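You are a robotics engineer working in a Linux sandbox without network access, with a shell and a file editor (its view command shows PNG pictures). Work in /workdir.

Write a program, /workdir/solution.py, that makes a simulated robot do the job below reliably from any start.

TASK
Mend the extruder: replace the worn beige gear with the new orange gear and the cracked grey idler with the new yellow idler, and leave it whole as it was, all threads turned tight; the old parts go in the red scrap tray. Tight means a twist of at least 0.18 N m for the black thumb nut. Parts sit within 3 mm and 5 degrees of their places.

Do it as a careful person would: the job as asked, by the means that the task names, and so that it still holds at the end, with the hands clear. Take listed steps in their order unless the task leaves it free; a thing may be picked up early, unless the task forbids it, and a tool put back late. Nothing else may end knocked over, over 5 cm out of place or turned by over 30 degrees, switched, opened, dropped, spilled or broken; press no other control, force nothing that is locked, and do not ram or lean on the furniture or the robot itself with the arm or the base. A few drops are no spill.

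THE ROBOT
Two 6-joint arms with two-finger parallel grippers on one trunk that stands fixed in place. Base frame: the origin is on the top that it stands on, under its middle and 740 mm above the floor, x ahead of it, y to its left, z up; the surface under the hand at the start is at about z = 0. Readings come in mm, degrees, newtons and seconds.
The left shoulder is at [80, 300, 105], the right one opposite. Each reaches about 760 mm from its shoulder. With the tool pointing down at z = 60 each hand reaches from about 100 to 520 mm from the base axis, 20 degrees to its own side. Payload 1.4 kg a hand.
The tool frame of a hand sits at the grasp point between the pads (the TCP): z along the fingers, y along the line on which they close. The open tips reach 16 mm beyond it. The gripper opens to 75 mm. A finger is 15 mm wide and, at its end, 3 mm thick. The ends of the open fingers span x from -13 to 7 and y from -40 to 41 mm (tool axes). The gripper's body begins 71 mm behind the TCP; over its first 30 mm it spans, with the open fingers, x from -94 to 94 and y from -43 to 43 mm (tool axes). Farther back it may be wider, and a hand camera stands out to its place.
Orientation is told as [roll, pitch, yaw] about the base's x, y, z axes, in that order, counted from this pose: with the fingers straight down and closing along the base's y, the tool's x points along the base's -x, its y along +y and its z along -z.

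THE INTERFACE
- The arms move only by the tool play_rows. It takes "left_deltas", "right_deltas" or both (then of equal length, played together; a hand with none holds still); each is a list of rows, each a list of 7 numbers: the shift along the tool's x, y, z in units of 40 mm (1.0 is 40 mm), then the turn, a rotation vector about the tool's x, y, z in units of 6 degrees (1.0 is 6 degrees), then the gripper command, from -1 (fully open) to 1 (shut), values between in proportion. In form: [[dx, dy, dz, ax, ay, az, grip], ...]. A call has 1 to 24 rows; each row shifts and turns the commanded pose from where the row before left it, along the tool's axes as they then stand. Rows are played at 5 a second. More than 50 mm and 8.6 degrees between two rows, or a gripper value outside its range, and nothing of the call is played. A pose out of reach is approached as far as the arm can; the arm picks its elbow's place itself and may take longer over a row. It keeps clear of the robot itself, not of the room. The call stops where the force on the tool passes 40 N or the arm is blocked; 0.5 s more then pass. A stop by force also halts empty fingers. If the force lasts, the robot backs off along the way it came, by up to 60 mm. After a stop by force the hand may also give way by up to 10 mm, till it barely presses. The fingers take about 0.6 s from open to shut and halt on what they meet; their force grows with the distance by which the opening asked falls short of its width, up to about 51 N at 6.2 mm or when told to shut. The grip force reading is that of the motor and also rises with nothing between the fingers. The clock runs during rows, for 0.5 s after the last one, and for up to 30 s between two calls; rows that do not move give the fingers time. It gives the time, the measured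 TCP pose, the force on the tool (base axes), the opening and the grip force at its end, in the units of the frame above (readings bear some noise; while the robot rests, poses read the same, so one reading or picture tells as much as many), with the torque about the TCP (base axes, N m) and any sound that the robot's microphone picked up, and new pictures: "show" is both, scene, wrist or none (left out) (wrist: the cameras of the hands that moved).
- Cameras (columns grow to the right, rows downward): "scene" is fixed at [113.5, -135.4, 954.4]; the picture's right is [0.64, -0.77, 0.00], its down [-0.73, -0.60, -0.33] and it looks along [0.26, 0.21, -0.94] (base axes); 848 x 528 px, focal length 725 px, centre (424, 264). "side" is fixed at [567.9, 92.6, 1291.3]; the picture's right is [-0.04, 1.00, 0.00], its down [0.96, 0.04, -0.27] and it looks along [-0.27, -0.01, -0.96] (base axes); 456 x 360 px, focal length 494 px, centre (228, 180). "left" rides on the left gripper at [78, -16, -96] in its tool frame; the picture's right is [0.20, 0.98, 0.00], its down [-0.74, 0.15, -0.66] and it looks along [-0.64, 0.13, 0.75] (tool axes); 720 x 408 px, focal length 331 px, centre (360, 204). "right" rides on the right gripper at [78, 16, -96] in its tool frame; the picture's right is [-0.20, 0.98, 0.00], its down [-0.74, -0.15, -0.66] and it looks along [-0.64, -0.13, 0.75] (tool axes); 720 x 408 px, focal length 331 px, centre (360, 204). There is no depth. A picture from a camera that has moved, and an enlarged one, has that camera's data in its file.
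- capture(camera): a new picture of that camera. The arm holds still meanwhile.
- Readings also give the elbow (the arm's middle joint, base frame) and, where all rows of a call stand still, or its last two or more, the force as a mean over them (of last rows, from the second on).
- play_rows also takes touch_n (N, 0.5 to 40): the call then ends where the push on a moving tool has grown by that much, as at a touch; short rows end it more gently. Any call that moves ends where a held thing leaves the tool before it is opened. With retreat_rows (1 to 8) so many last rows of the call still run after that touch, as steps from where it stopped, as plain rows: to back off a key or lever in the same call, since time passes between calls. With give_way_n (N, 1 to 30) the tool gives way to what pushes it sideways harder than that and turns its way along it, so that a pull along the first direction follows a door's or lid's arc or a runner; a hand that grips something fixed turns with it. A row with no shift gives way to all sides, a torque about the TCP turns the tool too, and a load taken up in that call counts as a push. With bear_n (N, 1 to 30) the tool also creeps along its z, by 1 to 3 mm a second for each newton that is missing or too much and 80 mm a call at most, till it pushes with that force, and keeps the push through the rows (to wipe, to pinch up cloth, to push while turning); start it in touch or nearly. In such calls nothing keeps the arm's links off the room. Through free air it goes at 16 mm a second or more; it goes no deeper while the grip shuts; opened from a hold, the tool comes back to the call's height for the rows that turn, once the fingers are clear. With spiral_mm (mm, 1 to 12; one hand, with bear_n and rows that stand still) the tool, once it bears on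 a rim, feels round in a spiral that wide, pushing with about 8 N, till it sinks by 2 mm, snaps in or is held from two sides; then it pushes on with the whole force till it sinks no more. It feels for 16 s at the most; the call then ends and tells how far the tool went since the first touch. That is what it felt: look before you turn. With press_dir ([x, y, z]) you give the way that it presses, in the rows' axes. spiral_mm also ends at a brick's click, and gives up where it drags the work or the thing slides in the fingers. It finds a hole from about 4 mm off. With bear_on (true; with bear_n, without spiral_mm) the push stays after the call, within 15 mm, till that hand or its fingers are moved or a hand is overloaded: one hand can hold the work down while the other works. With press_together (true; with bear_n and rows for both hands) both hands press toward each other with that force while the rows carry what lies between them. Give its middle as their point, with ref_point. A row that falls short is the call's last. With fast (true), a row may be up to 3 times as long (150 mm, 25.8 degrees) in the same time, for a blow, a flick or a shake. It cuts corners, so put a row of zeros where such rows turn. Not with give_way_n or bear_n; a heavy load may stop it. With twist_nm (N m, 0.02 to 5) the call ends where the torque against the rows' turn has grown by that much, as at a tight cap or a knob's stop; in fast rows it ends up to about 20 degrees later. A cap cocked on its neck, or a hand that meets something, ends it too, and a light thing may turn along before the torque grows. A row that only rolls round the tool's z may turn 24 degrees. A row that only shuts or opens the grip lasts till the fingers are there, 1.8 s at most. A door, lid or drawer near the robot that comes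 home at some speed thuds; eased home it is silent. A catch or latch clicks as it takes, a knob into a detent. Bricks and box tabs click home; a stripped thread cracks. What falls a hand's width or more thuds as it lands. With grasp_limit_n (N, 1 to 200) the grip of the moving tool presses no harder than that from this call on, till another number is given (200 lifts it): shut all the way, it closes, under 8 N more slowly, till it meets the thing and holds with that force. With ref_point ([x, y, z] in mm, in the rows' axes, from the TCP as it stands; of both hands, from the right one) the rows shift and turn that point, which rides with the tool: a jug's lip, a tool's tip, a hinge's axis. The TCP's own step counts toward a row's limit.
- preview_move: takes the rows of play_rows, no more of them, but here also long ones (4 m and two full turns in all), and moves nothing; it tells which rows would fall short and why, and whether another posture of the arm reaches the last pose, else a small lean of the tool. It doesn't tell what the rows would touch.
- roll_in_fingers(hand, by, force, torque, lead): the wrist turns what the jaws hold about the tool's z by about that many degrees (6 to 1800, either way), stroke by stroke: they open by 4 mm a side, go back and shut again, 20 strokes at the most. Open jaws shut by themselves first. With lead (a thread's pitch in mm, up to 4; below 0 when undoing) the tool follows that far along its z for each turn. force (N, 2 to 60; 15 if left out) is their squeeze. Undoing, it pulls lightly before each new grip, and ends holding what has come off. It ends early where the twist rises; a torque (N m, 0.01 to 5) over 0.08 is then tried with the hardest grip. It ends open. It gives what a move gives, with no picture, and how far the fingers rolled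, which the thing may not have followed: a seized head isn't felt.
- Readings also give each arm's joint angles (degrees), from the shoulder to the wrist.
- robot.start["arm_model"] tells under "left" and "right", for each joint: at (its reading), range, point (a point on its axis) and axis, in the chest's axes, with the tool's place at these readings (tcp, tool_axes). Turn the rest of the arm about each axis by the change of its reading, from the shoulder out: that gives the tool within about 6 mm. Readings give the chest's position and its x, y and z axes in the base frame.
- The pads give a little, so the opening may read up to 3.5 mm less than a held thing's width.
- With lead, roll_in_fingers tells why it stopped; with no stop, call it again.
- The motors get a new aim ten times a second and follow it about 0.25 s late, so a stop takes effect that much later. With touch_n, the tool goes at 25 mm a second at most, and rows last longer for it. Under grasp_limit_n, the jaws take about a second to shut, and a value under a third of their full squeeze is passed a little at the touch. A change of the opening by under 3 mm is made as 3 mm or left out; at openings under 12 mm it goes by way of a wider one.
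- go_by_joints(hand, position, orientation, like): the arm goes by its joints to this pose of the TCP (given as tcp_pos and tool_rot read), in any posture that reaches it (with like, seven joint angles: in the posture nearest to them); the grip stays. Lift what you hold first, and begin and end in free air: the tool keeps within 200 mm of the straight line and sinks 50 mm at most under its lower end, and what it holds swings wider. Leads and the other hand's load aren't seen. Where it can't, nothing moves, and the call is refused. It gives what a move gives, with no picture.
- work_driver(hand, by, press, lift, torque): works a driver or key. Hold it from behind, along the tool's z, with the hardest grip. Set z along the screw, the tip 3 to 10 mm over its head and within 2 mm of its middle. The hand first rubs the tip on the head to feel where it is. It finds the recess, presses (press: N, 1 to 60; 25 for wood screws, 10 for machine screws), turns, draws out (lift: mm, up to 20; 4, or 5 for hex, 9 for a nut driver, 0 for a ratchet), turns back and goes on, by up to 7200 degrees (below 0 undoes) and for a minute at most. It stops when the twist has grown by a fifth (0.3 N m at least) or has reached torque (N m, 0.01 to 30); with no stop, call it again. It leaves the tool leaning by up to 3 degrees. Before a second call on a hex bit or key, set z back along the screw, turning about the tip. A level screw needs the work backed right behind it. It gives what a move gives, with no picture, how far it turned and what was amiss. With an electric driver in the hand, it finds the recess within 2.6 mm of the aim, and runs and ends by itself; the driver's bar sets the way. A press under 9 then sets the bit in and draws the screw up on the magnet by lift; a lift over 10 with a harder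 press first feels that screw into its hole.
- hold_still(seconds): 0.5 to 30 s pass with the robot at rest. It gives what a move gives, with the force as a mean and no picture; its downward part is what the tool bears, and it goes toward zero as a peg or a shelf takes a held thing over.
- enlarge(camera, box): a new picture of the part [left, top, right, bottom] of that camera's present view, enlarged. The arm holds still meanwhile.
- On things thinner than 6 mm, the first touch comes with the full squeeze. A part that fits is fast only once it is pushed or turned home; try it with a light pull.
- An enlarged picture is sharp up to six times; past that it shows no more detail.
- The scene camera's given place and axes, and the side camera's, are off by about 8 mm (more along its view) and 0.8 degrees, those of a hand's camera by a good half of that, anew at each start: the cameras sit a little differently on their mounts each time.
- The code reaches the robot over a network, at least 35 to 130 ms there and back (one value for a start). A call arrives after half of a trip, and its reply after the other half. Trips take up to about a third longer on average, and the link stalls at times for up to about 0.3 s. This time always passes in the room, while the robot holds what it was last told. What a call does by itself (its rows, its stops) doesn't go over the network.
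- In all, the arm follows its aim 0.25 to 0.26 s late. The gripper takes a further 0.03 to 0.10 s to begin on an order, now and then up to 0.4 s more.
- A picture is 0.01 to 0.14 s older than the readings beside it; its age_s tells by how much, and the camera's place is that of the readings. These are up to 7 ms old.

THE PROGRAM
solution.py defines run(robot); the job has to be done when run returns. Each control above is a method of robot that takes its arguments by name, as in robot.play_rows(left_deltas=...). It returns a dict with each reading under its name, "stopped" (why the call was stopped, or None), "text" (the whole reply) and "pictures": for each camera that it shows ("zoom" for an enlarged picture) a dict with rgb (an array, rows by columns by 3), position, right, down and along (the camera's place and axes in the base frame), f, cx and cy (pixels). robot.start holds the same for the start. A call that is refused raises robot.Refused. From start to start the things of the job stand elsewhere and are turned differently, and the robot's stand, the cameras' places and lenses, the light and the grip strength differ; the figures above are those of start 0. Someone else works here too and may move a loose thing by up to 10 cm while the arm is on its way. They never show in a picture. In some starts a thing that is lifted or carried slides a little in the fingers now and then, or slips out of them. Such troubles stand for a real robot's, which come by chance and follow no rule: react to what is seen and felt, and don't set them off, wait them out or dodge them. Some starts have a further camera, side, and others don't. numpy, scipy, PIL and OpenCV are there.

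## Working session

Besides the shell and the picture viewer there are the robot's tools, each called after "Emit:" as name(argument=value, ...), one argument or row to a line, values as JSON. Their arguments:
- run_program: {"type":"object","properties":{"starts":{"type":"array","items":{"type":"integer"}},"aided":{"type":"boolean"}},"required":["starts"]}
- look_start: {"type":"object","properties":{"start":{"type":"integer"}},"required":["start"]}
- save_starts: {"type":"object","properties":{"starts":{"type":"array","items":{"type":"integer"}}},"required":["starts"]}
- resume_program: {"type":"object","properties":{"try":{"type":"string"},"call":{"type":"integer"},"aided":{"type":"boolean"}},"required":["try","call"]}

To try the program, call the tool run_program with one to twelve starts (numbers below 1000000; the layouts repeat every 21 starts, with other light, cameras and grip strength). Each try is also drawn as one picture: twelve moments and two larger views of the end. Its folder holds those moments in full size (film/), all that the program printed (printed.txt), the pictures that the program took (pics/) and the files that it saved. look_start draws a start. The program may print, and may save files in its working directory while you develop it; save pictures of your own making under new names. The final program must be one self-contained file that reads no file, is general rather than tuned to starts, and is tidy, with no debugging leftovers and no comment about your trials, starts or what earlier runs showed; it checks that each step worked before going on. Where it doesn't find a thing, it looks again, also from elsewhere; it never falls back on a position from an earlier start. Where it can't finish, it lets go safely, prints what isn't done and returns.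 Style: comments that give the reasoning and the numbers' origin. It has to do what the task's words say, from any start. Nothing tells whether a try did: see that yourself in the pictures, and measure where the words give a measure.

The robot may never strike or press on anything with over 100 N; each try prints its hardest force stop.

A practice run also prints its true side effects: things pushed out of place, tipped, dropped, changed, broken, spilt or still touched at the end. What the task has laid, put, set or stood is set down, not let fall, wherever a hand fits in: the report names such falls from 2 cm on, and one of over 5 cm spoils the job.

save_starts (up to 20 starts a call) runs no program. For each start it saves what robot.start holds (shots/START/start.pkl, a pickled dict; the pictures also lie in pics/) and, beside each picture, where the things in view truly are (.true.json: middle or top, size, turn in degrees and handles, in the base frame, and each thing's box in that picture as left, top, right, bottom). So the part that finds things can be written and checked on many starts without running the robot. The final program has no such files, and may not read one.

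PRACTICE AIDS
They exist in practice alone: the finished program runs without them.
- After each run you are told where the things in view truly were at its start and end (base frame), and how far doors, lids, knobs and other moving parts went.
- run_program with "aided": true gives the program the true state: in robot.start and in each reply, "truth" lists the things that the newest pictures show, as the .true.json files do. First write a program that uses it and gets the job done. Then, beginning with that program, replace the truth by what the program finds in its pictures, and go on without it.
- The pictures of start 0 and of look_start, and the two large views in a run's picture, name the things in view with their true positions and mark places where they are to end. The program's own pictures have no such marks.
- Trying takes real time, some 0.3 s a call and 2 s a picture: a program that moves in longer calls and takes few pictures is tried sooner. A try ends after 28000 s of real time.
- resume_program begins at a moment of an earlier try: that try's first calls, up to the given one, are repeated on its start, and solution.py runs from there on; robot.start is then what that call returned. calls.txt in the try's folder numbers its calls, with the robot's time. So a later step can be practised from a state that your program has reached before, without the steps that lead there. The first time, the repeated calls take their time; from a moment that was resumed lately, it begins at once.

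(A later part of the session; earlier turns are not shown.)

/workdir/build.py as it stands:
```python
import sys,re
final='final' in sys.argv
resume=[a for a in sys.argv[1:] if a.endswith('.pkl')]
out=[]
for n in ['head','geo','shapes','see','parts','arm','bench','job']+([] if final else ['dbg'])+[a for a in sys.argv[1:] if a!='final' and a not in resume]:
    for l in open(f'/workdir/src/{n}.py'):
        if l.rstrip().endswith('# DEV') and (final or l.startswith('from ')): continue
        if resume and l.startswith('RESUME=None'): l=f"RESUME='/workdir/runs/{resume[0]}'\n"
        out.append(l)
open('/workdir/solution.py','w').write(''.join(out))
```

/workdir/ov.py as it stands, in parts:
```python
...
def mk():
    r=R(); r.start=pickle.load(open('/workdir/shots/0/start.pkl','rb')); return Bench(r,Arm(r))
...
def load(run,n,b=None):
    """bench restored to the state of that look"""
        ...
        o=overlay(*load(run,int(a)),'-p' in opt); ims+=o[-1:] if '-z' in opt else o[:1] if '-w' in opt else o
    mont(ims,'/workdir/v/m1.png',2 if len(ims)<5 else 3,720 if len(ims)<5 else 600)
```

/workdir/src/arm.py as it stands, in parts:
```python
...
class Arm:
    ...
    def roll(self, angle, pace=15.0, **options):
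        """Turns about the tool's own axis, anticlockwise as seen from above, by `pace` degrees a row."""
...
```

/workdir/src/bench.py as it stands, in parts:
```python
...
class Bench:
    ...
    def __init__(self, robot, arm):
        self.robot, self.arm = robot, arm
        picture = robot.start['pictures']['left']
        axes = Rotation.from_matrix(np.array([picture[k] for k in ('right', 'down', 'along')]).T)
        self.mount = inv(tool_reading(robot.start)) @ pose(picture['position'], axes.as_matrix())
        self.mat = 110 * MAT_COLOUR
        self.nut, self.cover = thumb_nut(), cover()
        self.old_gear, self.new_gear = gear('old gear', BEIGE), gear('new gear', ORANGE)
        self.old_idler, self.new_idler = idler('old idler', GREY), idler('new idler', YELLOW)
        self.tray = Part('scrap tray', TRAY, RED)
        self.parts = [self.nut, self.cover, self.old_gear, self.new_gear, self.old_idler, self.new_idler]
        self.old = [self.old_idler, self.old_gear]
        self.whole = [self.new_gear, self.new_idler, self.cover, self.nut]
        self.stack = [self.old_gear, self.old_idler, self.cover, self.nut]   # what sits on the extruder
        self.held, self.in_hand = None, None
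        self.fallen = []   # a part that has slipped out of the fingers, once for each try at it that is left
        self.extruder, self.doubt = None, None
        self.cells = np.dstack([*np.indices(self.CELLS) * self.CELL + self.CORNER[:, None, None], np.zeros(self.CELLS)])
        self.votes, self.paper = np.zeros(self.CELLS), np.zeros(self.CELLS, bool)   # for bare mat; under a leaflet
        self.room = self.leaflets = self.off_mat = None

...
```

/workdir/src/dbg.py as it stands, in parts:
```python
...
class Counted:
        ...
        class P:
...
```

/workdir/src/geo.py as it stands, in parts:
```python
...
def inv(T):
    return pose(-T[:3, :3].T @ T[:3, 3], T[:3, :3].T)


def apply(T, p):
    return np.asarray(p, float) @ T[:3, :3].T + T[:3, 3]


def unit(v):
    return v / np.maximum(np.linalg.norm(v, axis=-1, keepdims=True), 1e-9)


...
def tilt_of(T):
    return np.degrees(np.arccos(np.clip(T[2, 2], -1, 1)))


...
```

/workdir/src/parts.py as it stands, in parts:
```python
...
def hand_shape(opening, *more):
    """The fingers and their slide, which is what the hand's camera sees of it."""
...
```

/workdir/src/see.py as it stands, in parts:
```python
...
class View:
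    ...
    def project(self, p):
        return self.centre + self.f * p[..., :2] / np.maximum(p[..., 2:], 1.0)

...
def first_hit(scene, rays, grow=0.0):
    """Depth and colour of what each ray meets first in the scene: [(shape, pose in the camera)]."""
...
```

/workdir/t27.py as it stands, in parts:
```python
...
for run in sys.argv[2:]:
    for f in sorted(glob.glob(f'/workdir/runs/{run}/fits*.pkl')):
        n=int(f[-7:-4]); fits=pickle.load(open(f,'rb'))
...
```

```bash
cd /workdir && cat ov.py; nproc; cat > t31.py <<'EOF'
from ov import *
# rectified patches round the pin holes of a cover/idler, for given runs
name=sys.argv[1]; tiles=[]
for run in sys.argv[2:]:
    for f in sorted(glob.glob(f'/workdir/runs/{run}/fits*.pkl')):
        n=int(f[-7:-4]); fits=pickle.load(open(f,'rb'))
        if name not in fits or fits[name][0]<.5 or not os.path.exists(f.replace('fits','look')): continue
        b,l=load(run,n)
        p={p.name:p for p in b.parts}[name]
        if len(l.views)<2 or p in b.stack or b.held is p: continue
        T=fits[name][1]
        if tilt_of(l.cam@T)>90: T=T@p.turned_over
        v=l.views[-1]
        for side in (-1,1):
            c=np.array([24*side,30,8.]) if name=='cover' else np.array([24*side,0,13.])
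            g=np.linspace(-7,7,84); P=c+np.dstack([*np.meshgrid(g,g),np.zeros((84,84))])
            uv=v.project(apply(T,P)).astype(np.float32)
            im=cv2.remap(v.rgb,uv,None,cv2.INTER_LINEAR)[...,::-1]; im=np.clip(im*150/(np.percentile(im,85)+1),0,255).astype(np.uint8).copy()
            if side<0: cv2.putText(im,f'{run[-3:]}:{n}',(0,9),0,.33,(255,255,255))
            tiles.append(im)
        if len(tiles)>=16*9: break
tiles=tiles[:16*9]; tiles+=[0*tiles[0]]*(-len(tiles)%16)
cv2.imwrite('/workdir/v/m1.png',np.vstack([np.hstack(tiles[k:k+16]) for k in range(0,len(tiles),16)]))
EOF
python3 build.py; python3 t31.py cover 058_start8[5-9] 058_start85 058_start86 058_start87 058_start88 058_start89 058_start90 058_start91 058_start92 058_start93 058_start94 058_start72 040_start8 039_start8 045_start100 045_start108 045_start104 058_start84
```

```text
from dev import *
import bench as B, arm as A
from bench import *
from mont import mont
for m in (A,B): m.say=lambda *a:None; m.shown=lambda *a:None
class R: pass
def mk():
    r=R(); r.start=pickle.load(open('/workdir/shots/0/start.pkl','rb')); return Bench(r,Arm(r))
def rd(run): return run if '/' in run else sorted(glob.glob(f'/workdir/runs/{run}*'))[-1]
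def load(run,n,b=None):
    """bench restored to the state of that look"""
    d=pickle.load(open(f'{rd(run)}/look{n:03d}.pkl','rb')); b=b or mk()
    V=[View(dict(rgb=rgb,f=f,cx=c[0]+.5,cy=c[1]+.5),mat) for rgb,f,c,mat in d['views']]
    l=Look(V[0],d['q'],d['opening']); l.views=V; l.cam=d['camera']; b.camera=lambda look:look.cam
    P={p.name:p for p in b.parts}; b.mount=d['mount']; b.extruder=d['extruder']; b.stack=[P[k] for k in d['stack']]
    b.held=P.get(d['held']); b.in_hand=d['in_hand']; b.arm.error=d['error']
    for k,v in d['poses'].items(): P[k].pose=v
    f=f'{rd(run)}/fits{n:03d}.pkl'; l.fits=pickle.load(open(f,'rb')) if os.path.exists(f) else {}
    return b,l
def overlay(b,l,plain=False):
    P={p.name:p for p in b.parts+[b.tray]}; out=[]
    for v in l.views:
        im=v.rgb[:,:,::-1].astype(np.uint8).copy()
        for k,(q,T) in ({} if plain else l.fits).items():
            p=P.get(k); draw(v,((p.toothed if v is not l.views[0] else None) or p.shape) if p else b.assembly(),T,b.others(l,p),im,(255,255,255) if p and k[:3]!='old' and len(l.fits)>1 else None)
        out.append(im)
    return out
if __name__=='__main__':
    ims=[]; run=sys.argv[1]; opt=[a for a in sys.argv[2:] if a[0]=='-']
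    for a in sys.argv[2:]:
        if a[0]=='-': continue
        if 'start' in a: run=a; continue
        o=overlay(*load(run,int(a)),'-p' in opt); ims+=o[-1:] if '-z' in opt else o[:1] if '-w' in opt else o
    mont(ims,'/workdir/v/m1.png',2 if len(ims)<5 else 3,720 if len(ims)<5 else 600)
2
```

View /workdir/v/m1.png

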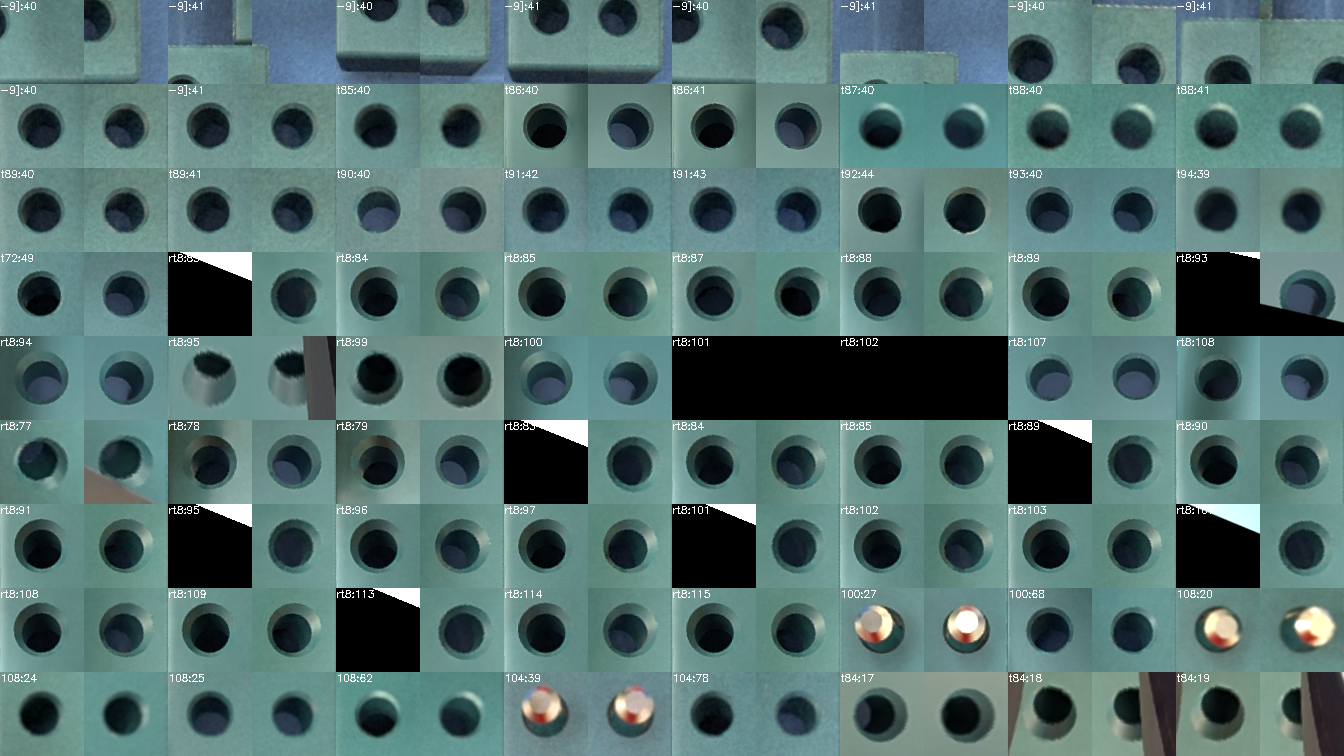

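```bash
cd /workdir && cat > t32.py <<'EOF'
from ov import *
import re
# gather (view, pose) samples of loose cover/idler with enlarged views
out=[]
runs=[os.path.basename(r) for r in sorted(glob.glob('/workdir/runs/*')) if int(os.path.basename(r)[:3]) in (34,38,39,40,41,42,44,45,58)]
b=mk(); P={p.name:p for p in b.parts}
for run in runs:
    cnt=0
    for f in sorted(glob.glob(f'/workdir/runs/{run}/fits*.pkl')):
        n=int(f[-7:-4]); fits=pickle.load(open(f,'rb'))
        for name in ('cover','new idler','old idler'):
            if name not in fits or fits[name][0]<.5 or not os.path.exists(f.replace('fits','look')): continue
            d=pickle.load(open(f.replace('fits','look'),'rb'))
            if len(d['views'])<2 or name in d['stack']: continue
            if run=='058_start84' and n>90: continue
            T=fits[name][1]
            if (T[:3,2]@T[:3,3])>0: T=T@P[name].turned_over
            pats=[]
            for rgb,ff,c,mat in d['views']:
                for side in (-1,1):
                    cc=np.array([24*side,30,8.]) if name=='cover' else np.array([24*side,0,13.])
                    g=np.linspace(-8,8,161); Q=apply(T,cc+np.dstack([*np.meshgrid(g,g),np.zeros((161,161))]))
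                    uv=(c+ff*Q[...,:2]/Q[...,2:]).astype(np.float32)
                    hid=np.isfinite(first_hit([(hand_shape(d['opening']),inv(d['mount']))],(Q/Q[...,2:])[20:-20:20,20:-20:20].reshape(-1,3),1.0)[0]).mean()
                    pats.append((cv2.remap(rgb,uv,None,cv2.INTER_LINEAR),ff/Q[80,80,2],hid,-unit(Q[80,80])@T[:3,2]))
            out.append(dict(run=run,n=n,name=name,held=d['held']==name,pats=pats,z=T[2,3]))
pickle.dump(out,open('/workdir/v/holes.pkl','wb')); print(len(out))
EOF
time python3 t32.py
```

```text
850
real	0m31.222s
user	0m19.030s
sys	0m2.524s
```

```bash
cd /workdir && cat > t33.py <<'EOF'
import pickle,numpy as np,cv2,sys
np.set_printoptions(linewidth=220,precision=0,suppress=True)
D=pickle.load(open('/workdir/v/holes.pkl','rb'))
th=np.radians(np.arange(0,360,7.5)); rs=np.arange(2.8,6.01,.1)
def prof(p,c=(0,0)):
    L=np.log(p.astype(np.float32).mean(2)+10)
    uv=(80+10*(np.array(c)+rs[:,None,None]*np.c_[np.cos(th),np.sin(th)])).astype(np.float32)
    I=cv2.remap(L,uv,None,cv2.INTER_LINEAR)
    I=(I+np.roll(I,1,1)+np.roll(I,-1,1))/3
    return np.abs(np.gradient(I,axis=0))*10
def centred(p):
    cs=[(x,y) for x in np.arange(-.8,.81,.2) for y in np.arange(-.8,.81,.2)]
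    sc=[np.sqrt(prof(p,c))[8:22].mean(1).max() for c in cs]
    return cs[int(np.argmax(sc))]
name=sys.argv[1]
im=np.full((800,1500,3),255,np.uint8)
for d in D:
    if d['name']!=name or d['held']: continue
    for k in (2,3):
        p,scale,hid,cos=d['pats'][k]
        if hid>0 or cos<.6 or (p[20:-20,20:-20].max(2)==0).mean()>.15: continue
        c=centred(p); S=np.median(prof(p,c),axis=1)
        x0=0 if d['z']>170 else 750
        pts=np.c_[x0+(rs-2.8)*220,780-(np.log10(S+.003)+2.5)*250].astype(np.int32)
        cv2.polylines(im,[pts],False,(0,0,255) if d['run'] in sys.argv[2:] else (120,120,120))
for x0 in (0,750):
    for r in (3,3.5,4,4.5,5,5.5): cv2.putText(im,str(r),(int(x0+(r-2.8)*220)-10,795),0,.5,(0,0,0))
for s in (.01,.03,.1,.3,1): cv2.putText(im,str(s),(700,int(780-(np.log10(s+.003)+2.5)*250)),0,.5,(0,0,0))
cv2.imwrite('/workdir/v/m1.png',im)
EOF
time python3 t33.py cover 058_start84 039_start8
```

```text
real	0m12.194s
user	0m11.981s
sys	0m0.145s
```

View /workdir/v/m1.png

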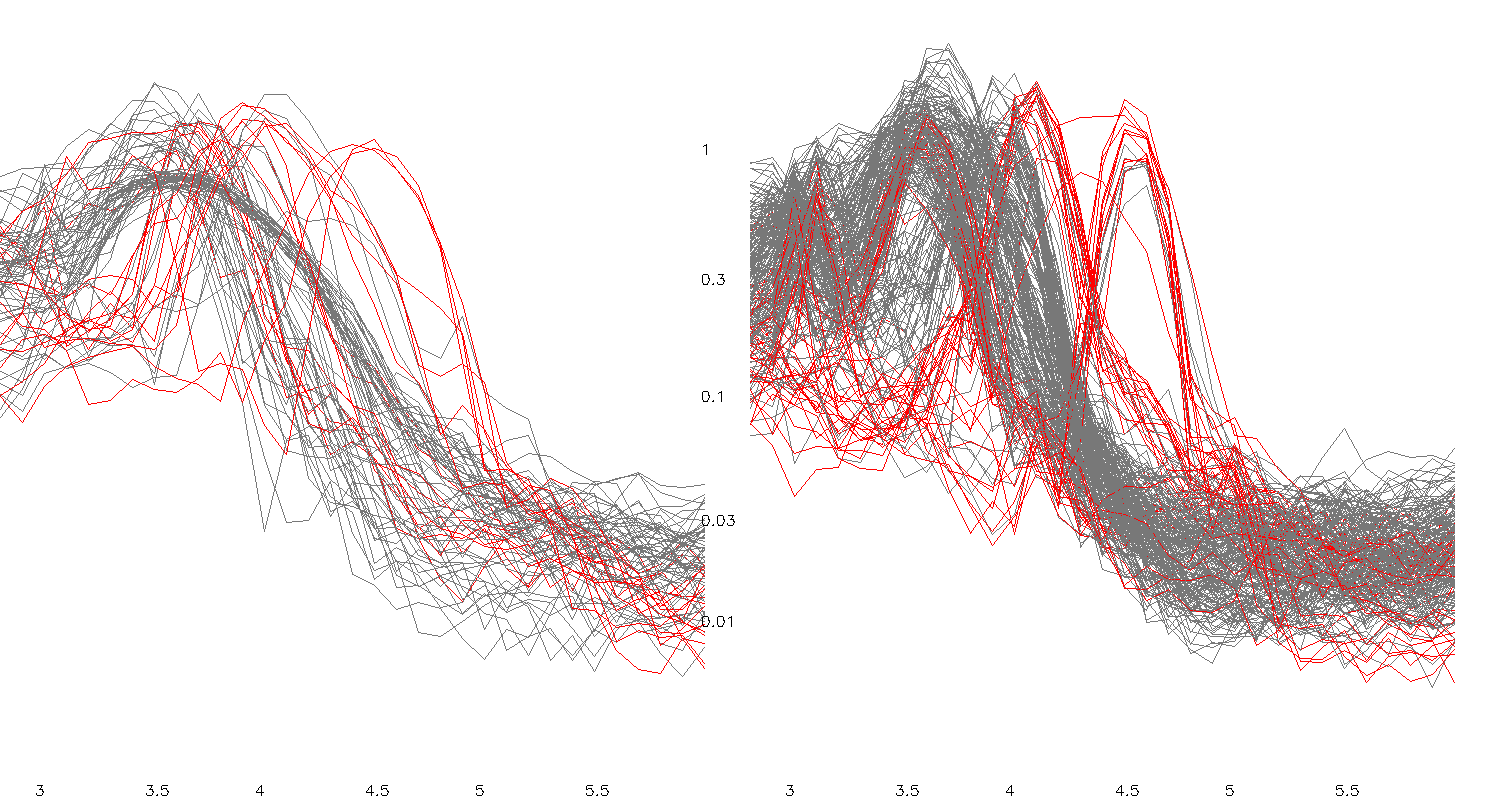

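```bash
cd /workdir && cat > t34.py <<'EOF'
import pickle,numpy as np,cv2,sys
np.set_printoptions(linewidth=220,precision=2,suppress=True)
D=pickle.load(open('/workdir/v/holes.pkl','rb'))
th=np.radians(np.arange(0,360,7.5)); U=np.c_[np.cos(th),np.sin(th)]
g=np.arange(-.8,.81,.1); C=np.dstack(np.meshgrid(g,g)).reshape(-1,1,2)
def stat(p,r,w=.2,pc=25):
    L=np.log(cv2.GaussianBlur(p.astype(np.float32).mean(2),(0,0),.8)+10)
    a,b=(cv2.remap(L,(80+10*(C+x*U)).astype(np.float32),None,cv2.INTER_LINEAR) for x in (r-w,r+w))
    return np.percentile(np.abs(a-b),pc,axis=1).max()
name=sys.argv[1]; r=float(sys.argv[2]); rows=[]
for d in D:
    if d['name']!=name: continue
    s=[]
    for k in (2,3):
        p,scale,hid,cos=d['pats'][k]
        if hid>0 or cos<.6 or (p[20:-20,20:-20].max(2)==0).mean()>.15: continue
        s.append(stat(p,r))
    if s: rows.append((np.mean(s),d['run'][:3]+'_'+d['run'][9:],d['n'],'H' if d['held'] else 'far' if d['z']>170 else 'near',np.array(s),round(cos,2)))
rows.sort(key=lambda r:-r[0])
for kind in ('near','far','H'):
    R=[r for r in rows if r[3]==kind]; print(kind,len(R)); 
    print('; '.join(f'{r[1]}:{r[2]} {r[0]:.2f}' for r in R[:int(sys.argv[3])]))
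    print('  rest flipped-run:', '; '.join(f'{r[1]}:{r[2]} {r[0]:.2f}' for r in R[int(sys.argv[3]):] if r[1] in sys.argv[4:]))
EOF
time python3 t34.py cover 4.55 55 058_84 039_8 040_8
```

```text
near 125
058_84:48 0.42; 034_8:83 0.21; 039_8:78 0.20; 058_84:56 0.18; 040_8:94 0.18; 058_84:55 0.18; 058_84:47 0.18; 058_84:51 0.16; 034_8:84 0.16; 039_8:79 0.15; 039_8:102 0.14; 039_8:96 0.12; 040_8:85 0.12; 040_8:100 0.12; 058_84:61 0.12; 039_8:84 0.12; 058_84:62 0.12; 058_84:73 0.11; 039_8:97 0.11; 039_8:103 0.11; 039_8:91 0.11; 039_8:114 0.11; 040_8:88 0.11; 039_8:115 0.11; 039_8:85 0.11; 039_8:90 0.11; 039_8:108 0.10; 040_8:84 0.10; 040_8:89 0.10; 039_8:109 0.09; 045_101:28 0.03; 041_41:44 0.03; 041_41:41 0.02; 042_55:42 0.02; 058_88:40 0.02; 045_105:58 0.02; 041_41:40 0.02; 042_52:43 0.02; 044_4075:40 0.02; 042_52:42 0.02; 044_4075:41 0.02; 044_28079:41 0.02; 041_49:41 0.02; 058_89:41 0.02; 042_58:47 0.02; 045_104:78 0.02; 058_89:40 0.02; 058_91:42 0.02; 045_103:115 0.02; 044_5076:44 0.02; 044_5076:45 0.02; 044_6077:40 0.02; 042_55:43 0.02; 045_103:116 0.02; 044_140081:41 0.02
  rest flipped-run: 040_8:108 0.01
far 46
058_84:17 0.33; 058_84:46 0.23; 058_84:54 0.22; 058_84:50 0.21; 040_8:99 0.20; 039_8:95 0.14; 039_8:113 0.14; 039_8:107 0.12; 039_8:101 0.12; 039_8:83 0.11; 039_8:89 0.09; 040_8:87 0.09; 058_84:72 0.08; 040_8:83 0.08; 045_102:71 0.08; 045_102:79 0.08; 045_102:81 0.07; 045_102:67 0.07; 045_102:77 0.07; 045_102:63 0.07; 045_102:73 0.07; 045_102:29 0.07; 045_102:61 0.07; 045_102:33 0.07; 045_102:65 0.07; 045_102:69 0.07; 045_102:31 0.07; 045_102:75 0.06; 045_102:83 0.06; 039_8:77 0.05; 045_108:20 0.03; 041_41:43 0.03; 045_104:39 0.03; 058_88:41 0.02; 045_103:39 0.02; 045_108:25 0.02; 044_140081:45 0.02; 044_140081:42 0.02; 044_140081:44 0.01; 045_105:63 0.01;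 045_108:24 0.01; 045_106:107 0.01; 045_106:22 0.01; 040_8:107 0.01; 034_13:93 0.01; 044_39080:46 0.01
  rest flipped-run: 
H 218
034_8:86 0.24; 034_8:85 0.24; 039_8:80 0.22; 058_84:57 0.17; 039_8:110 0.15; 039_8:98 0.15; 039_8:104 0.14; 039_8:92 0.14; 039_8:86 0.14; 039_8:116 0.14; 058_84:63 0.12; 040_8:90 0.11; 041_41:45 0.02; 041_41:15 0.02; 044_4075:43 0.02; 058_88:42 0.02; 044_5076:46 0.02; 044_4075:15 0.02; 042_55:44 0.02; 042_52:15 0.02; 041_41:46 0.02; 044_4075:42 0.02; 045_102:19 0.02; 044_4075:44 0.02; 058_89:42 0.02; 045_104:80 0.02; 044_5076:20 0.02; 045_101:65 0.02; 042_52:44 0.02; 058_89:44 0.02; 058_85:41 0.02; 045_104:79 0.02; 041_49:43 0.02; 058_72:50 0.02; 042_52:46 0.02; 042_58:48 0.02; 058_89:43 0.02; 058_88:15 0.02; 044_140081:47 0.02; 058_72:51 0.02; 042_52:45 0.02; 041_49:44 0.02; 041_49:15 0.02; 042_58:49 0.02; 045_103:117 0.02; 058_90:41 0.02; 045_104:41 0.02; 041_49:45 0.02; 058_89:15 0.02; 045_103:118 0.02; 042_59:41 0.02; 044_5076:47 0.02; 045_101:30 0.02; 042_55:15 0.02; 045_103:36 0.02
  rest flipped-run: 040_8:109 0.01; 040_8:111 0.01; 040_8:110 0.01
real	0m1.359s
user	0m1.277s
sys	0m0.154s
```

```bash
cd /workdir && for r in 4.3 4.55; do echo R $r; python3 t34.py "new idler" $r 14 038_6 034_6; python3 t34.py "old idler" $r 14 ; done 2>&1 | cut -c1-420; grep -n "tumbled\|overturned\|turned_over" src/*.py | cut -c1-170
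```

```text
R 4.3
near 104
038_6:84 0.12; 038_6:79 0.09; 038_6:83 0.06; 034_6:56 0.05; 045_104:73 0.03; 045_104:72 0.02; 044_5076:39 0.02; 041_41:35 0.02; 041_51:37 0.02; 044_2073:35 0.02; 041_42:35 0.02; 045_105:117 0.01; 041_41:34 0.01; 042_57:35 0.01
  rest flipped-run: 038_6:85 0.01; 038_6:86 0.01; 034_6:51 0.01; 038_6:91 0.00
far 5
038_6:64 0.02; 034_8:53 0.01; 034_8:49 0.01; 034_8:48 0.01; 038_6:90 0.00
  rest flipped-run: 
H 136
034_6:58 0.08; 034_6:57 0.08; 034_6:61 0.06; 034_6:60 0.05; 034_6:59 0.04; 041_51:39 0.04; 045_103:112 0.03; 041_41:37 0.03; 045_104:75 0.03; 034_7:56 0.03; 041_44:36 0.03; 042_52:38 0.03; 042_59:36 0.03; 041_44:37 0.03
  rest flipped-run: 
near 69
045_103:89 0.22; 045_103:85 0.15; 045_103:86 0.07; 045_101:33 0.04; 045_102:35 0.04; 041_41:20 0.03; 042_52:20 0.03; 045_105:68 0.03; 041_49:20 0.03; 044_5076:25 0.03; 044_4075:20 0.03; 058_72:25 0.03; 045_106:27 0.03; 045_108:29 0.03
  rest flipped-run: 
far 3
045_104:46 0.02; 045_100:37 0.01; 045_100:34 0.01
  rest flipped-run: 
H 36
045_103:87 0.15; 045_104:44 0.04; 044_4075:18 0.03; 058_89:18 0.03; 041_44:18 0.03; 044_962083:18 0.03; 044_6077:18 0.03; 045_108:31 0.03; 044_140081:18 0.02; 042_55:18 0.02; 042_43:18 0.02; 034_7:19 0.02; 058_85:18 0.02; 042_59:18 0.02
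  rest flipped-run: 
R 4.55
near 104
038_6:84 0.11; 038_6:79 0.10; 038_6:83 0.08; 034_6:56 0.03; 045_104:72 0.03; 045_104:73 0.02; 041_51:37 0.02; 044_5076:39 0.01; 041_41:35 0.01; 034_8:51 0.01; 041_42:35 0.01; 058_89:33 0.01; 042_59:34 0.01; 041_41:34 0.01
  rest flipped-run: 038_6:85 0.01; 038_6:86 0.01; 034_6:51 0.01; 038_6:91 0.00
far 5
038_6:64 0.02; 034_8:53 0.01; 034_8:49 0.01; 034_8:48 0.00; 038_6:90 0.00
  rest flipped-run: 
H 136
034_6:59 0.04; 034_6:58 0.03; 034_6:60 0.03; 041_51:39 0.03; 041_41:37 0.03; 034_6:57 0.03; 045_103:112 0.03; 034_6:61 0.03; 042_52:38 0.02; 042_59:36 0.02; 045_104:75 0.02; 042_56:36 0.02; 042_52:39 0.02; 041_44:36 0.02
  rest flipped-run: 
near 69
045_103:89 0.17; 045_103:85 0.12; 045_103:86 0.06; 041_41:20 0.03; 042_52:20 0.03; 045_101:33 0.03; 045_102:35 0.03; 045_105:68 0.03; 041_49:20 0.03; 044_4075:20 0.02; 045_108:29 0.02; 045_106:27 0.02; 058_89:20 0.02; 044_5076:25 0.02
  rest flipped-run: 
far 3
045_104:46 0.02; 045_100:37 0.01; 045_100:34 0.01
  rest flipped-run: 
H 36
045_103:87 0.13; 044_4075:18 0.04; 041_44:18 0.03; 045_104:44 0.03; 044_6077:18 0.02; 058_89:18 0.02; 058_85:18 0.02; 044_140081:18 0.02; 034_7:19 0.02; 041_47:18 0.02; 042_59:18 0.02; 058_93:18 0.02; 042_43:18 0.02; 042_55:18 0.02
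  rest flipped-run: 
src/bench.py:22:        self.turned_over = nudged(np.eye(4), np.r_[0 * X, 180 * Y], solids[0].edges[:, 0, 2].mean() * Z)
src/bench.py:28:        self.tumbled = False   # it may not be upright
src/bench.py:30:        self.overturned = []   # the poses in which it was laid down other than upright
src/bench.py:155:        if not part.tumbled:
src/bench.py:157:        over = self.fit(look, part, fit.pose @ part.turned_over, spread)
src/bench.py:158:        fit = max(fit, self.fit(look, part, over.pose @ part.turned_over, spread), key=lambda f: f.quality)
src/bench.py:229:        corners, tumbled = np.array([blob.min(0), blob.max(0)]), part and part.tumbled
src/bench.py:237:        if tumbled and part.is_round:
src/bench.py:239:        elif tumbled:
src/bench.py:241:        floors = [4] + [floor for floor in (55, 80) if tumbled
src/bench.py:252:        return [(T, corners) for share, T in sorted(ranked, key=lambda r: -r[0])[:16 if tumbled else 4] if share > 0.3]
src/bench.py:262:        if part.tumbled:
src/dbg.py:55:           stack=names(b.stack),held=b.held and b.held.name,parts={p.name:{k:v for k,v in p.__dict__.items() if k in('pose','astray','seat','tumbled','not_a
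src/job.py:170:                if part.tumbled:
src/job.py:292:        if not width - 5 < arm.opening < width + (7 if part.tumbled else 3):
src/job.py:351:        part.pose, part.tumbled = lying_flat(arm.tool @ bench.in_hand, 40), tilt_of(T @ bench.in_hand) > 5
src/job.py:396:            for at in part.overturned:   # another place or turn may give the hand the room to right it
src/job.py:418:            bench.held.overturned.append(T @ bench.in_hand)
src/job.py:682:            part.pose, part.tumbled = levelled(arm.tool @ bench.in_hand), True
```

```bash
cd /workdir && cat > t35.py <<'EOF'
import pickle,numpy as np,cv2,sys
D=pickle.load(open('/workdir/v/holes.pkl','rb')); tiles=[]
for d in D:
    key=f"{d['run'][:3]}_{d['run'][9:]}"
    if 'idler' in d['name'] and ((key in ('034_6','038_6') and d['name'][0]=='n') or f"{key}:{d['n']}" in ('045_104:72','045_104:73','041_51:39','045_103:89','045_103:85','045_103:86','045_103:87','045_101:33','045_102:35','044_4075:18')):
        for k in (2,3):
            im=cv2.resize(d['pats'][k][0][...,::-1],(110,110),interpolation=cv2.INTER_AREA).copy()
            if k==2: cv2.putText(im,f"{key}:{d['n']}{'H'*d['held']}",(0,10),0,.4,(255,0,0))
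            tiles.append(im)
tiles+=[0*tiles[0]]*(-len(tiles)%12)
cv2.imwrite('/workdir/v/m1.png',np.vstack([np.hstack(tiles[k:k+12]) for k in range(0,len(tiles),12)]))
EOF
python3 t35.py; grep -nE "^LOOK|truth yellow" runs/034_start6/log.txt | awk '/truth/{t=$NF} /LOOK/{printf "%s:%s ",$2,t; t=""}' | cut -c1-900; echo;  grep -nE "^LOOK|truth yellow" runs/038_start6/log.txt | awk '/truth/{t=$NF} /LOOK/{printf "%s:%s ",$2,t; t=""}'
```

```text
1: 2: 3: 4: 5: 6: 7: 8: 9: 10: 11: 12: 13: 14: 15: 16: 17: 18: 19: 20: 21: 22: 23: 24: 25: 26: 27: 28: 29: 30: 31: 32: 33: 34: 35: 36: 37: 38: 39: 40: 41: 42: 43: 44: 45: 46: 47: 48: 49: 50: 51: 52:2 53:180 54:180 55:180 56:180 57:178 58:175 59:176 60:180 61:177 62:180 63:180 64:180 65:180 66:180 67:180 68:180 69:180 70:180 71:180 72:180 73:180 74:180 75:180 76:180 77:180 78:180 79:180 80:180 81:180 82:180 83:180 84:180 85:180 86:180 87:180 88:180 89:180 90:180 91:180 92:180 93:180 94:180 95:180 96:180 97:180 98:180 99:180 100:180 101:180 102:180 103:180 104:180 105:180 106:180 107:180 108:180 109:180 110:180 111:180 112:180 113:180 114:180 115:180 116:180 117:180 118:180 119:180 120:180 121:180 122:180 123:180 124:180 125:180 126:180 127:180 128:180 129:180 130:180 131:180 132:180 133:180 134:180 135:180 136:180 137:180 138:180 139:180 140:180 141:180 142:180 143:180 144:180 145:180 146

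53:180 54:180 55:180 56:180 57:180 58:180 59:180 60:180 61:180 62:180 63:180 64:180 65:180 66:180 67:177 68:131 69:90 70:90 71:90 72:89 73:91 74:90 75:90 76:90 77:90 78:90 79:90 80:90 81:90 82:90 83:90 84:90 85:90 86:90 87:89 88:39 89:37 90: 91: 92:2 93:1 94:1 95:1 
```

View /workdir/v/m1.png

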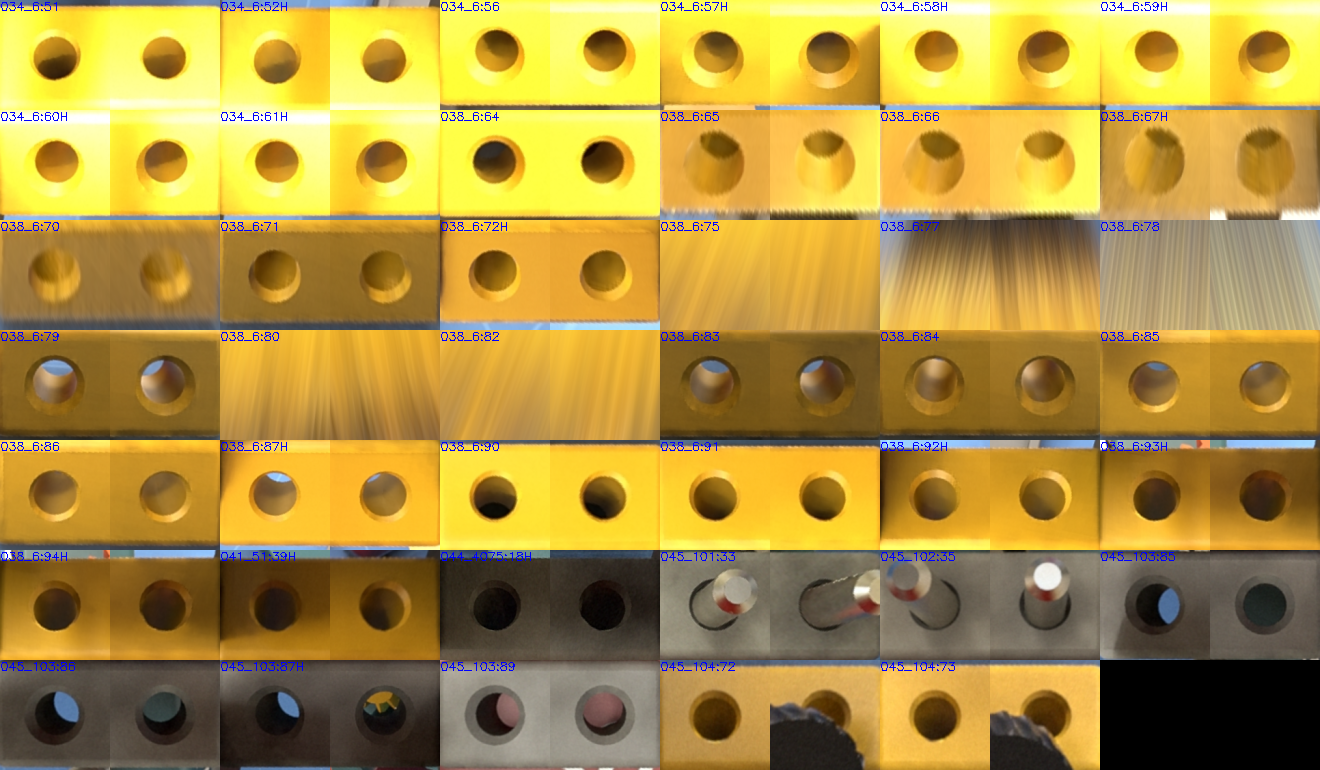

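```bash
cd /workdir && python3 - <<'EOF'
import re
s=open('t34.py').read()
s=s.replace("""    L=np.log(cv2.GaussianBlur(p.astype(np.float32).mean(2),(0,0),.8)+10)
    a,b=(cv2.remap(L,(80+10*(C+x*U)).astype(np.float32),None,cv2.INTER_LINEAR) for x in (r-w,r+w))
    return np.percentile(np.abs(a-b),pc,axis=1).max()""","""    L=np.log(cv2.GaussianBlur(p.astype(np.float32),(0,0),1)+10)
    a,b,c=(cv2.remap(L,(80+10*(C+x*U)).astype(np.float32),None,cv2.INTER_LINEAR) for x in (r-w,r+w,r+3*w))
    return np.percentile(np.linalg.norm(a-b,axis=2)-np.linalg.norm(b-c,axis=2),pc,axis=1).max()""").replace('w=.2,pc=25','w=.25,pc=25').replace('{r[0]:.2f}','{r[0]:.3f}')
open('t36.py','w').write(s)
EOF
(python3 t36.py cover 4.55 34 058_84 039_8 040_8; python3 t36.py "new idler" 4.45 10 038_6 034_6; python3 t36.py "old idler" 4.45 8 ) 2>&1 | cut -c1-720
```

```text
near 125
058_84:48 0.798; 034_8:83 0.358; 039_8:78 0.350; 058_84:56 0.324; 040_8:94 0.321; 058_84:47 0.312; 058_84:55 0.312; 058_84:51 0.284; 034_8:84 0.256; 039_8:79 0.245; 039_8:102 0.244; 039_8:96 0.213; 040_8:85 0.212; 058_84:62 0.203; 040_8:100 0.202; 039_8:84 0.200; 058_84:61 0.200; 058_84:73 0.191; 039_8:85 0.191; 039_8:114 0.190; 039_8:97 0.189; 040_8:88 0.188; 039_8:91 0.187; 039_8:90 0.187; 039_8:103 0.185; 039_8:108 0.184; 039_8:115 0.176; 040_8:89 0.163; 039_8:109 0.162; 040_8:84 0.160; 045_105:58 0.032; 045_101:28 0.031; 034_9:47 0.028; 045_100:27 0.019
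  rest flipped-run: 040_8:108 0.004
far 46
058_84:17 0.568; 058_84:46 0.432; 058_84:54 0.380; 058_84:50 0.376; 040_8:99 0.333; 039_8:95 0.239; 039_8:113 0.216; 039_8:107 0.215; 039_8:101 0.199; 039_8:83 0.197; 040_8:87 0.169; 039_8:89 0.161; 058_84:72 0.148; 040_8:83 0.132; 045_102:79 0.108; 045_102:73 0.097; 045_102:71 0.097; 045_102:29 0.095; 045_102:69 0.095; 045_102:81 0.094; 045_102:31 0.090; 045_102:61 0.090; 045_102:65 0.086; 045_102:67 0.085; 045_102:33 0.082; 045_102:83 0.080; 045_102:63 0.079; 045_102:77 0.079; 045_102:75 0.078; 039_8:77 0.063; 045_108:20 0.049; 045_104:39 0.047; 041_41:43 0.019; 034_13:93 0.013
  rest flipped-run: 040_8:107 0.010
H 218
034_8:86 0.427; 034_8:85 0.402; 039_8:80 0.378; 058_84:57 0.320; 039_8:98 0.266; 039_8:110 0.261; 039_8:92 0.251; 039_8:104 0.249; 039_8:116 0.247; 039_8:86 0.241; 058_84:63 0.217; 040_8:90 0.209; 058_88:42 0.023; 041_46:50 0.020; 042_55:44 0.014; 058_94:40 0.013; 045_108:63 0.013; 041_49:15 0.013; 041_41:45 0.013; 058_72:51 0.012; 045_104:80 0.012; 042_58:49 0.012; 041_47:15 0.012; 042_45:40 0.012; 045_102:19 0.012; 042_52:15 0.012; 058_87:41 0.012; 044_4075:44 0.011; 044_5076:46 0.011; 058_88:43 0.011; 042_59:15 0.011; 041_41:15 0.011; 044_140081:47 0.011; 058_94:15 0.011
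  rest flipped-run: 040_8:110 0.007; 040_8:109 0.006; 040_8:111 0.005
near 104
034_6:56 0.275; 038_6:84 0.256; 038_6:79 0.228; 038_6:83 0.141; 044_551082:35 0.028; 058_84:41 0.028; 045_105:117 0.024; 041_42:36 0.023; 045_105:118 0.021; 044_17078:35 0.019
  rest flipped-run: 038_6:85 0.012; 034_6:51 0.010; 038_6:86 0.010; 038_6:91 0.007
far 5
038_6:64 0.117; 034_8:53 0.007; 034_8:49 0.007; 034_8:48 0.006; 038_6:90 0.006
  rest flipped-run: 
H 136
034_6:58 0.313; 034_6:59 0.255; 034_6:61 0.242; 034_6:57 0.232; 034_6:60 0.194; 041_46:45 0.028; 045_103:112 0.027; 042_52:38 0.027; 045_104:75 0.027; 041_41:37 0.025
  rest flipped-run: 
near 69
045_103:89 0.428; 045_103:85 0.255; 045_103:86 0.085; 045_105:68 0.015; 045_102:35 0.015; 041_40:20 0.013; 041_41:20 0.013; 058_72:25 0.012
  rest flipped-run: 
far 3
045_104:46 0.009; 045_100:37 0.006; 045_100:34 0.006
  rest flipped-run: 
H 36
045_103:87 0.242; 044_4075:18 0.017; 058_89:18 0.016; 034_7:19 0.015; 045_108:31 0.014; 044_140081:18 0.013; 058_94:18 0.012; 044_962083:18 0.012
  rest flipped-run: 
```

```bash
cd /workdir && sed -e 's/-np.linalg.norm(b-c,axis=2)/-2.5*np.linalg.norm(b-c,axis=2)/' -e 's/cos<.6/cos<.3/' t36.py > t37.py && (python3 t37.py cover 4.5 40 058_84 039_8 040_8; python3 t37.py "new idler" 4.5 12 038_6 034_6; python3 t37.py "old idler" 4.5 8 ) 2>&1 | cut -c1-820; sed -n 609,634p runs/058_start84/log.txt | cut -c1-150
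```

```text
near 125
058_84:48 0.684; 039_8:78 0.290; 058_84:56 0.279; 034_8:83 0.274; 058_84:55 0.272; 040_8:94 0.269; 058_84:51 0.244; 058_84:47 0.227; 039_8:79 0.188; 040_8:100 0.176; 039_8:102 0.174; 040_8:85 0.165; 058_84:62 0.162; 039_8:85 0.155; 058_84:61 0.146; 039_8:96 0.146; 039_8:84 0.145; 039_8:97 0.141; 039_8:90 0.138; 039_8:114 0.136; 058_84:73 0.136; 039_8:115 0.135; 040_8:88 0.134; 039_8:91 0.127; 039_8:109 0.127; 039_8:103 0.119; 040_8:84 0.115; 039_8:108 0.109; 034_8:84 0.106; 040_8:89 0.106; 034_9:47 0.016; 045_105:58 0.012; 045_100:27 0.000; 044_39080:42 -0.001; 044_1072:42 -0.002; 041_46:49 -0.003; 058_87:40 -0.003; 044_551082:41 -0.003; 041_51:44 -0.004; 044_1072:41 -0.004
  rest flipped-run: 040_8:108 -0.025
far 47
058_84:17 0.356; 058_84:46 0.210; 039_8:95 0.177; 058_84:50 0.159; 058_84:54 0.152; 039_8:89 0.122; 039_8:101 0.114; 040_8:95 0.095; 040_8:99 0.091; 040_8:87 0.046; 058_84:72 0.027; 039_8:107 0.024; 039_8:113 0.021; 039_8:83 0.017; 040_8:83 0.016; 045_104:39 0.015; 039_8:77 0.005; 045_105:63 0.003; 040_8:107 0.000; 044_39080:46 -0.002; 034_13:93 -0.003; 045_102:65 -0.005; 045_102:77 -0.006; 045_108:20 -0.007; 045_102:33 -0.008; 045_106:22 -0.008; 045_106:107 -0.008; 045_108:24 -0.009; 045_102:63 -0.010; 045_108:25 -0.010; 045_102:67 -0.012; 045_102:61 -0.012; 041_41:43 -0.014; 044_140081:42 -0.016; 045_102:83 -0.017; 044_140081:44 -0.018; 045_102:71 -0.018; 045_102:75 -0.019; 045_102:31 -0.021; 045_102:69 -0.023
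  rest flipped-run: 
H 218
034_8:86 0.353; 039_8:80 0.335; 034_8:85 0.324; 058_84:57 0.279; 039_8:116 0.204; 039_8:86 0.199; 039_8:110 0.187; 039_8:98 0.185; 039_8:92 0.183; 040_8:90 0.160; 039_8:104 0.160; 058_84:63 0.149; 041_46:50 0.003; 058_94:40 0.000; 058_87:41 -0.001; 034_6:15 -0.001; 044_1072:43 -0.001; 044_3074:43 -0.003; 044_17078:15 -0.003; 044_39080:15 -0.003; 041_47:15 -0.003; 034_13:15 -0.004; 058_94:15 -0.004; 034_9:15 -0.005; 044_551082:42 -0.005; 041_47:44 -0.005; 041_46:51 -0.005; 044_3074:44 -0.005; 058_86:43 -0.005; 044_17078:44 -0.005; 058_86:42 -0.005; 058_87:42 -0.005; 058_87:15 -0.005; 044_1072:15 -0.006; 040_8:110 -0.006; 058_87:43 -0.006; 042_48:42 -0.006; 044_1072:45 -0.006; 041_46:15 -0.006; 034_8:15 -0.006
  rest flipped-run: 040_8:111 -0.008; 040_8:109 -0.012
near 105
034_6:56 0.245; 038_6:84 0.181; 038_6:79 0.174; 038_6:83 0.086; 044_3074:35 -0.000; 034_9:36 -0.003; 044_3074:36 -0.004; 038_6:71 -0.004; 042_50:36 -0.005; 058_92:37 -0.005; 044_39080:35 -0.006; 034_8:44 -0.006
  rest flipped-run: 038_6:86 -0.007; 038_6:91 -0.007; 038_6:85 -0.009; 034_6:51 -0.029
far 6
038_6:64 0.089; 034_8:48 -0.007; 038_6:90 -0.007; 034_8:49 -0.013; 034_8:53 -0.021; 038_6:70 -0.037
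  rest flipped-run: 
H 137
034_6:58 0.220; 034_6:59 0.181; 034_6:61 0.165; 034_6:57 0.150; 034_6:60 0.145; 044_3074:38 -0.002; 044_3074:37 -0.003; 038_6:72 -0.003; 044_3074:39 -0.005; 034_9:38 -0.005; 044_17078:39 -0.005; 041_42:38 -0.005
  rest flipped-run: 
near 71
045_103:89 0.355; 045_103:85 0.194; 045_103:86 0.038; 042_45:20 -0.013; 034_6:27 -0.013; 044_2073:20 -0.015; 045_100:38 -0.017; 045_100:35 -0.017
  rest flipped-run: 
far 3
045_100:37 -0.014; 045_100:34 -0.020; 045_104:46 -0.031
  rest flipped-run: 
H 37
045_103:87 0.147; 045_100:39 -0.011; 058_94:18 -0.013; 044_3074:18 -0.018; 042_48:18 -0.018; 045_100:32 -0.022; 041_46:18 -0.023; 044_551082:18 -0.025
  rest flipped-run: 
grasp cover 3.62 [ 0.    7.43 17.4 ] lean 7.50 tool 6.70
  play 3 [-0.44 -0.82  1.16 -0.72 -0.56 -0.62] [-1.7, 4.6, -3.6] -0.04 75.00 None 
  resync [-0.4  -0.76  1.12 -0.52 -0.58 -0.58] None 
  play 7 [ 0.32  0.58 -0.85  0.72  0.71 -0.8 ] [0.2, -2.8, 1.4] -0.04 75.00 None 
  play 7 [ 0.22 -0.35 -0.86  0.77  0.14 -0.13] [-0.3, -0.4, 2.0] -0.04 75.00 None 
  play 2 [ 0.22 -0.34 -0.73  0.55  0.1  -0.22] [0.3, -0.5, 2.8] -0.08 44.10 None 
  play 11 [-0.78 -0.2  -0.78  0.43 -0.63 -0.84] [1.5, 0.2, 2.8] -0.04 44.10 None 
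  miss [-0.69  0.15  0.46 -0.25  0.1   0.01]
LOOK 47 t 620.20 tcp [109.63 101.61  36.01]
  fit 47 cover q 0.80 n 523 match 0.98 area 17978 [-1.18 -1.01  4.83  5.15 -6.43 -0.55]
  fit 47 cover q 0.89 n 523 match 0.98 area 18536 [-0.15  0.9  -2.15 -1.68  0.17 -0.02]
  fit 47 cover q 0.82 n 523 match 0.98 area 17967 [-0.16 -0.97 -2.17 -1.71 -0.06 -0.03]
grasp cover 153.76 [  0.     4.78 -10.26] lean 165.00 tool 15.00
  play 9 [-0.53  0.21  1.16 -0.64 -0.69 -0.74] [0.9, 2.0, -3.1] -0.05 44.10 None 
  resync [-0.51  0.2   1.16 -0.53 -0.66 -0.73] None 
  play 25 [-0.53 -0.64  0.87 -0.39  0.69  1.87] [0.0, 4.6, -3.1] 0.05 44.10 None 
  play 25 [-0.41 -0.62  0.88 -0.36  0.69  0.52] [0.2, 4.1, -2.8] 0.01 44.10 None 
  play 7 [-0.49 -0.52 -0.67  0.71  0.11  0.09] [-0.1, 0.8, 2.1] 0.04 44.10 None 
  play 2 [-0.43 -0.56 -0.64  0.53  0.09  0.1 ] [1.4, 0.6, 2.6] 0.06 44.10 None 
  play 10 [-0.46 -0.42 -0.88  0.46 -0.45 -0.45] [3.0, 0.1, 3.7] -0.10 44.10 None 
  miss [-0.51  0.47 -0.78 -0.08  0.19 -0.03]
LOOK 48 t 636.30 tcp [118.79  98.03  46.82]
  fit 48 cover q 0.64 n 362 match 0.52 area 16059 [-1.1   2.14  0.42 -0.79  0.38 -0.21]
  fit 48 cover q 0.58 n 362 match 0.52 area 15937 [-0.04  0.5  -0.55  0.03 -0.23 -0.03]
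  fit 48 cover q 0.64 n 364 match 0.52 area 16054 [-0.04 -0.45 -0.48 -0.01  0.22 -0.02]
TROUBLE the cover is not where it was 
```

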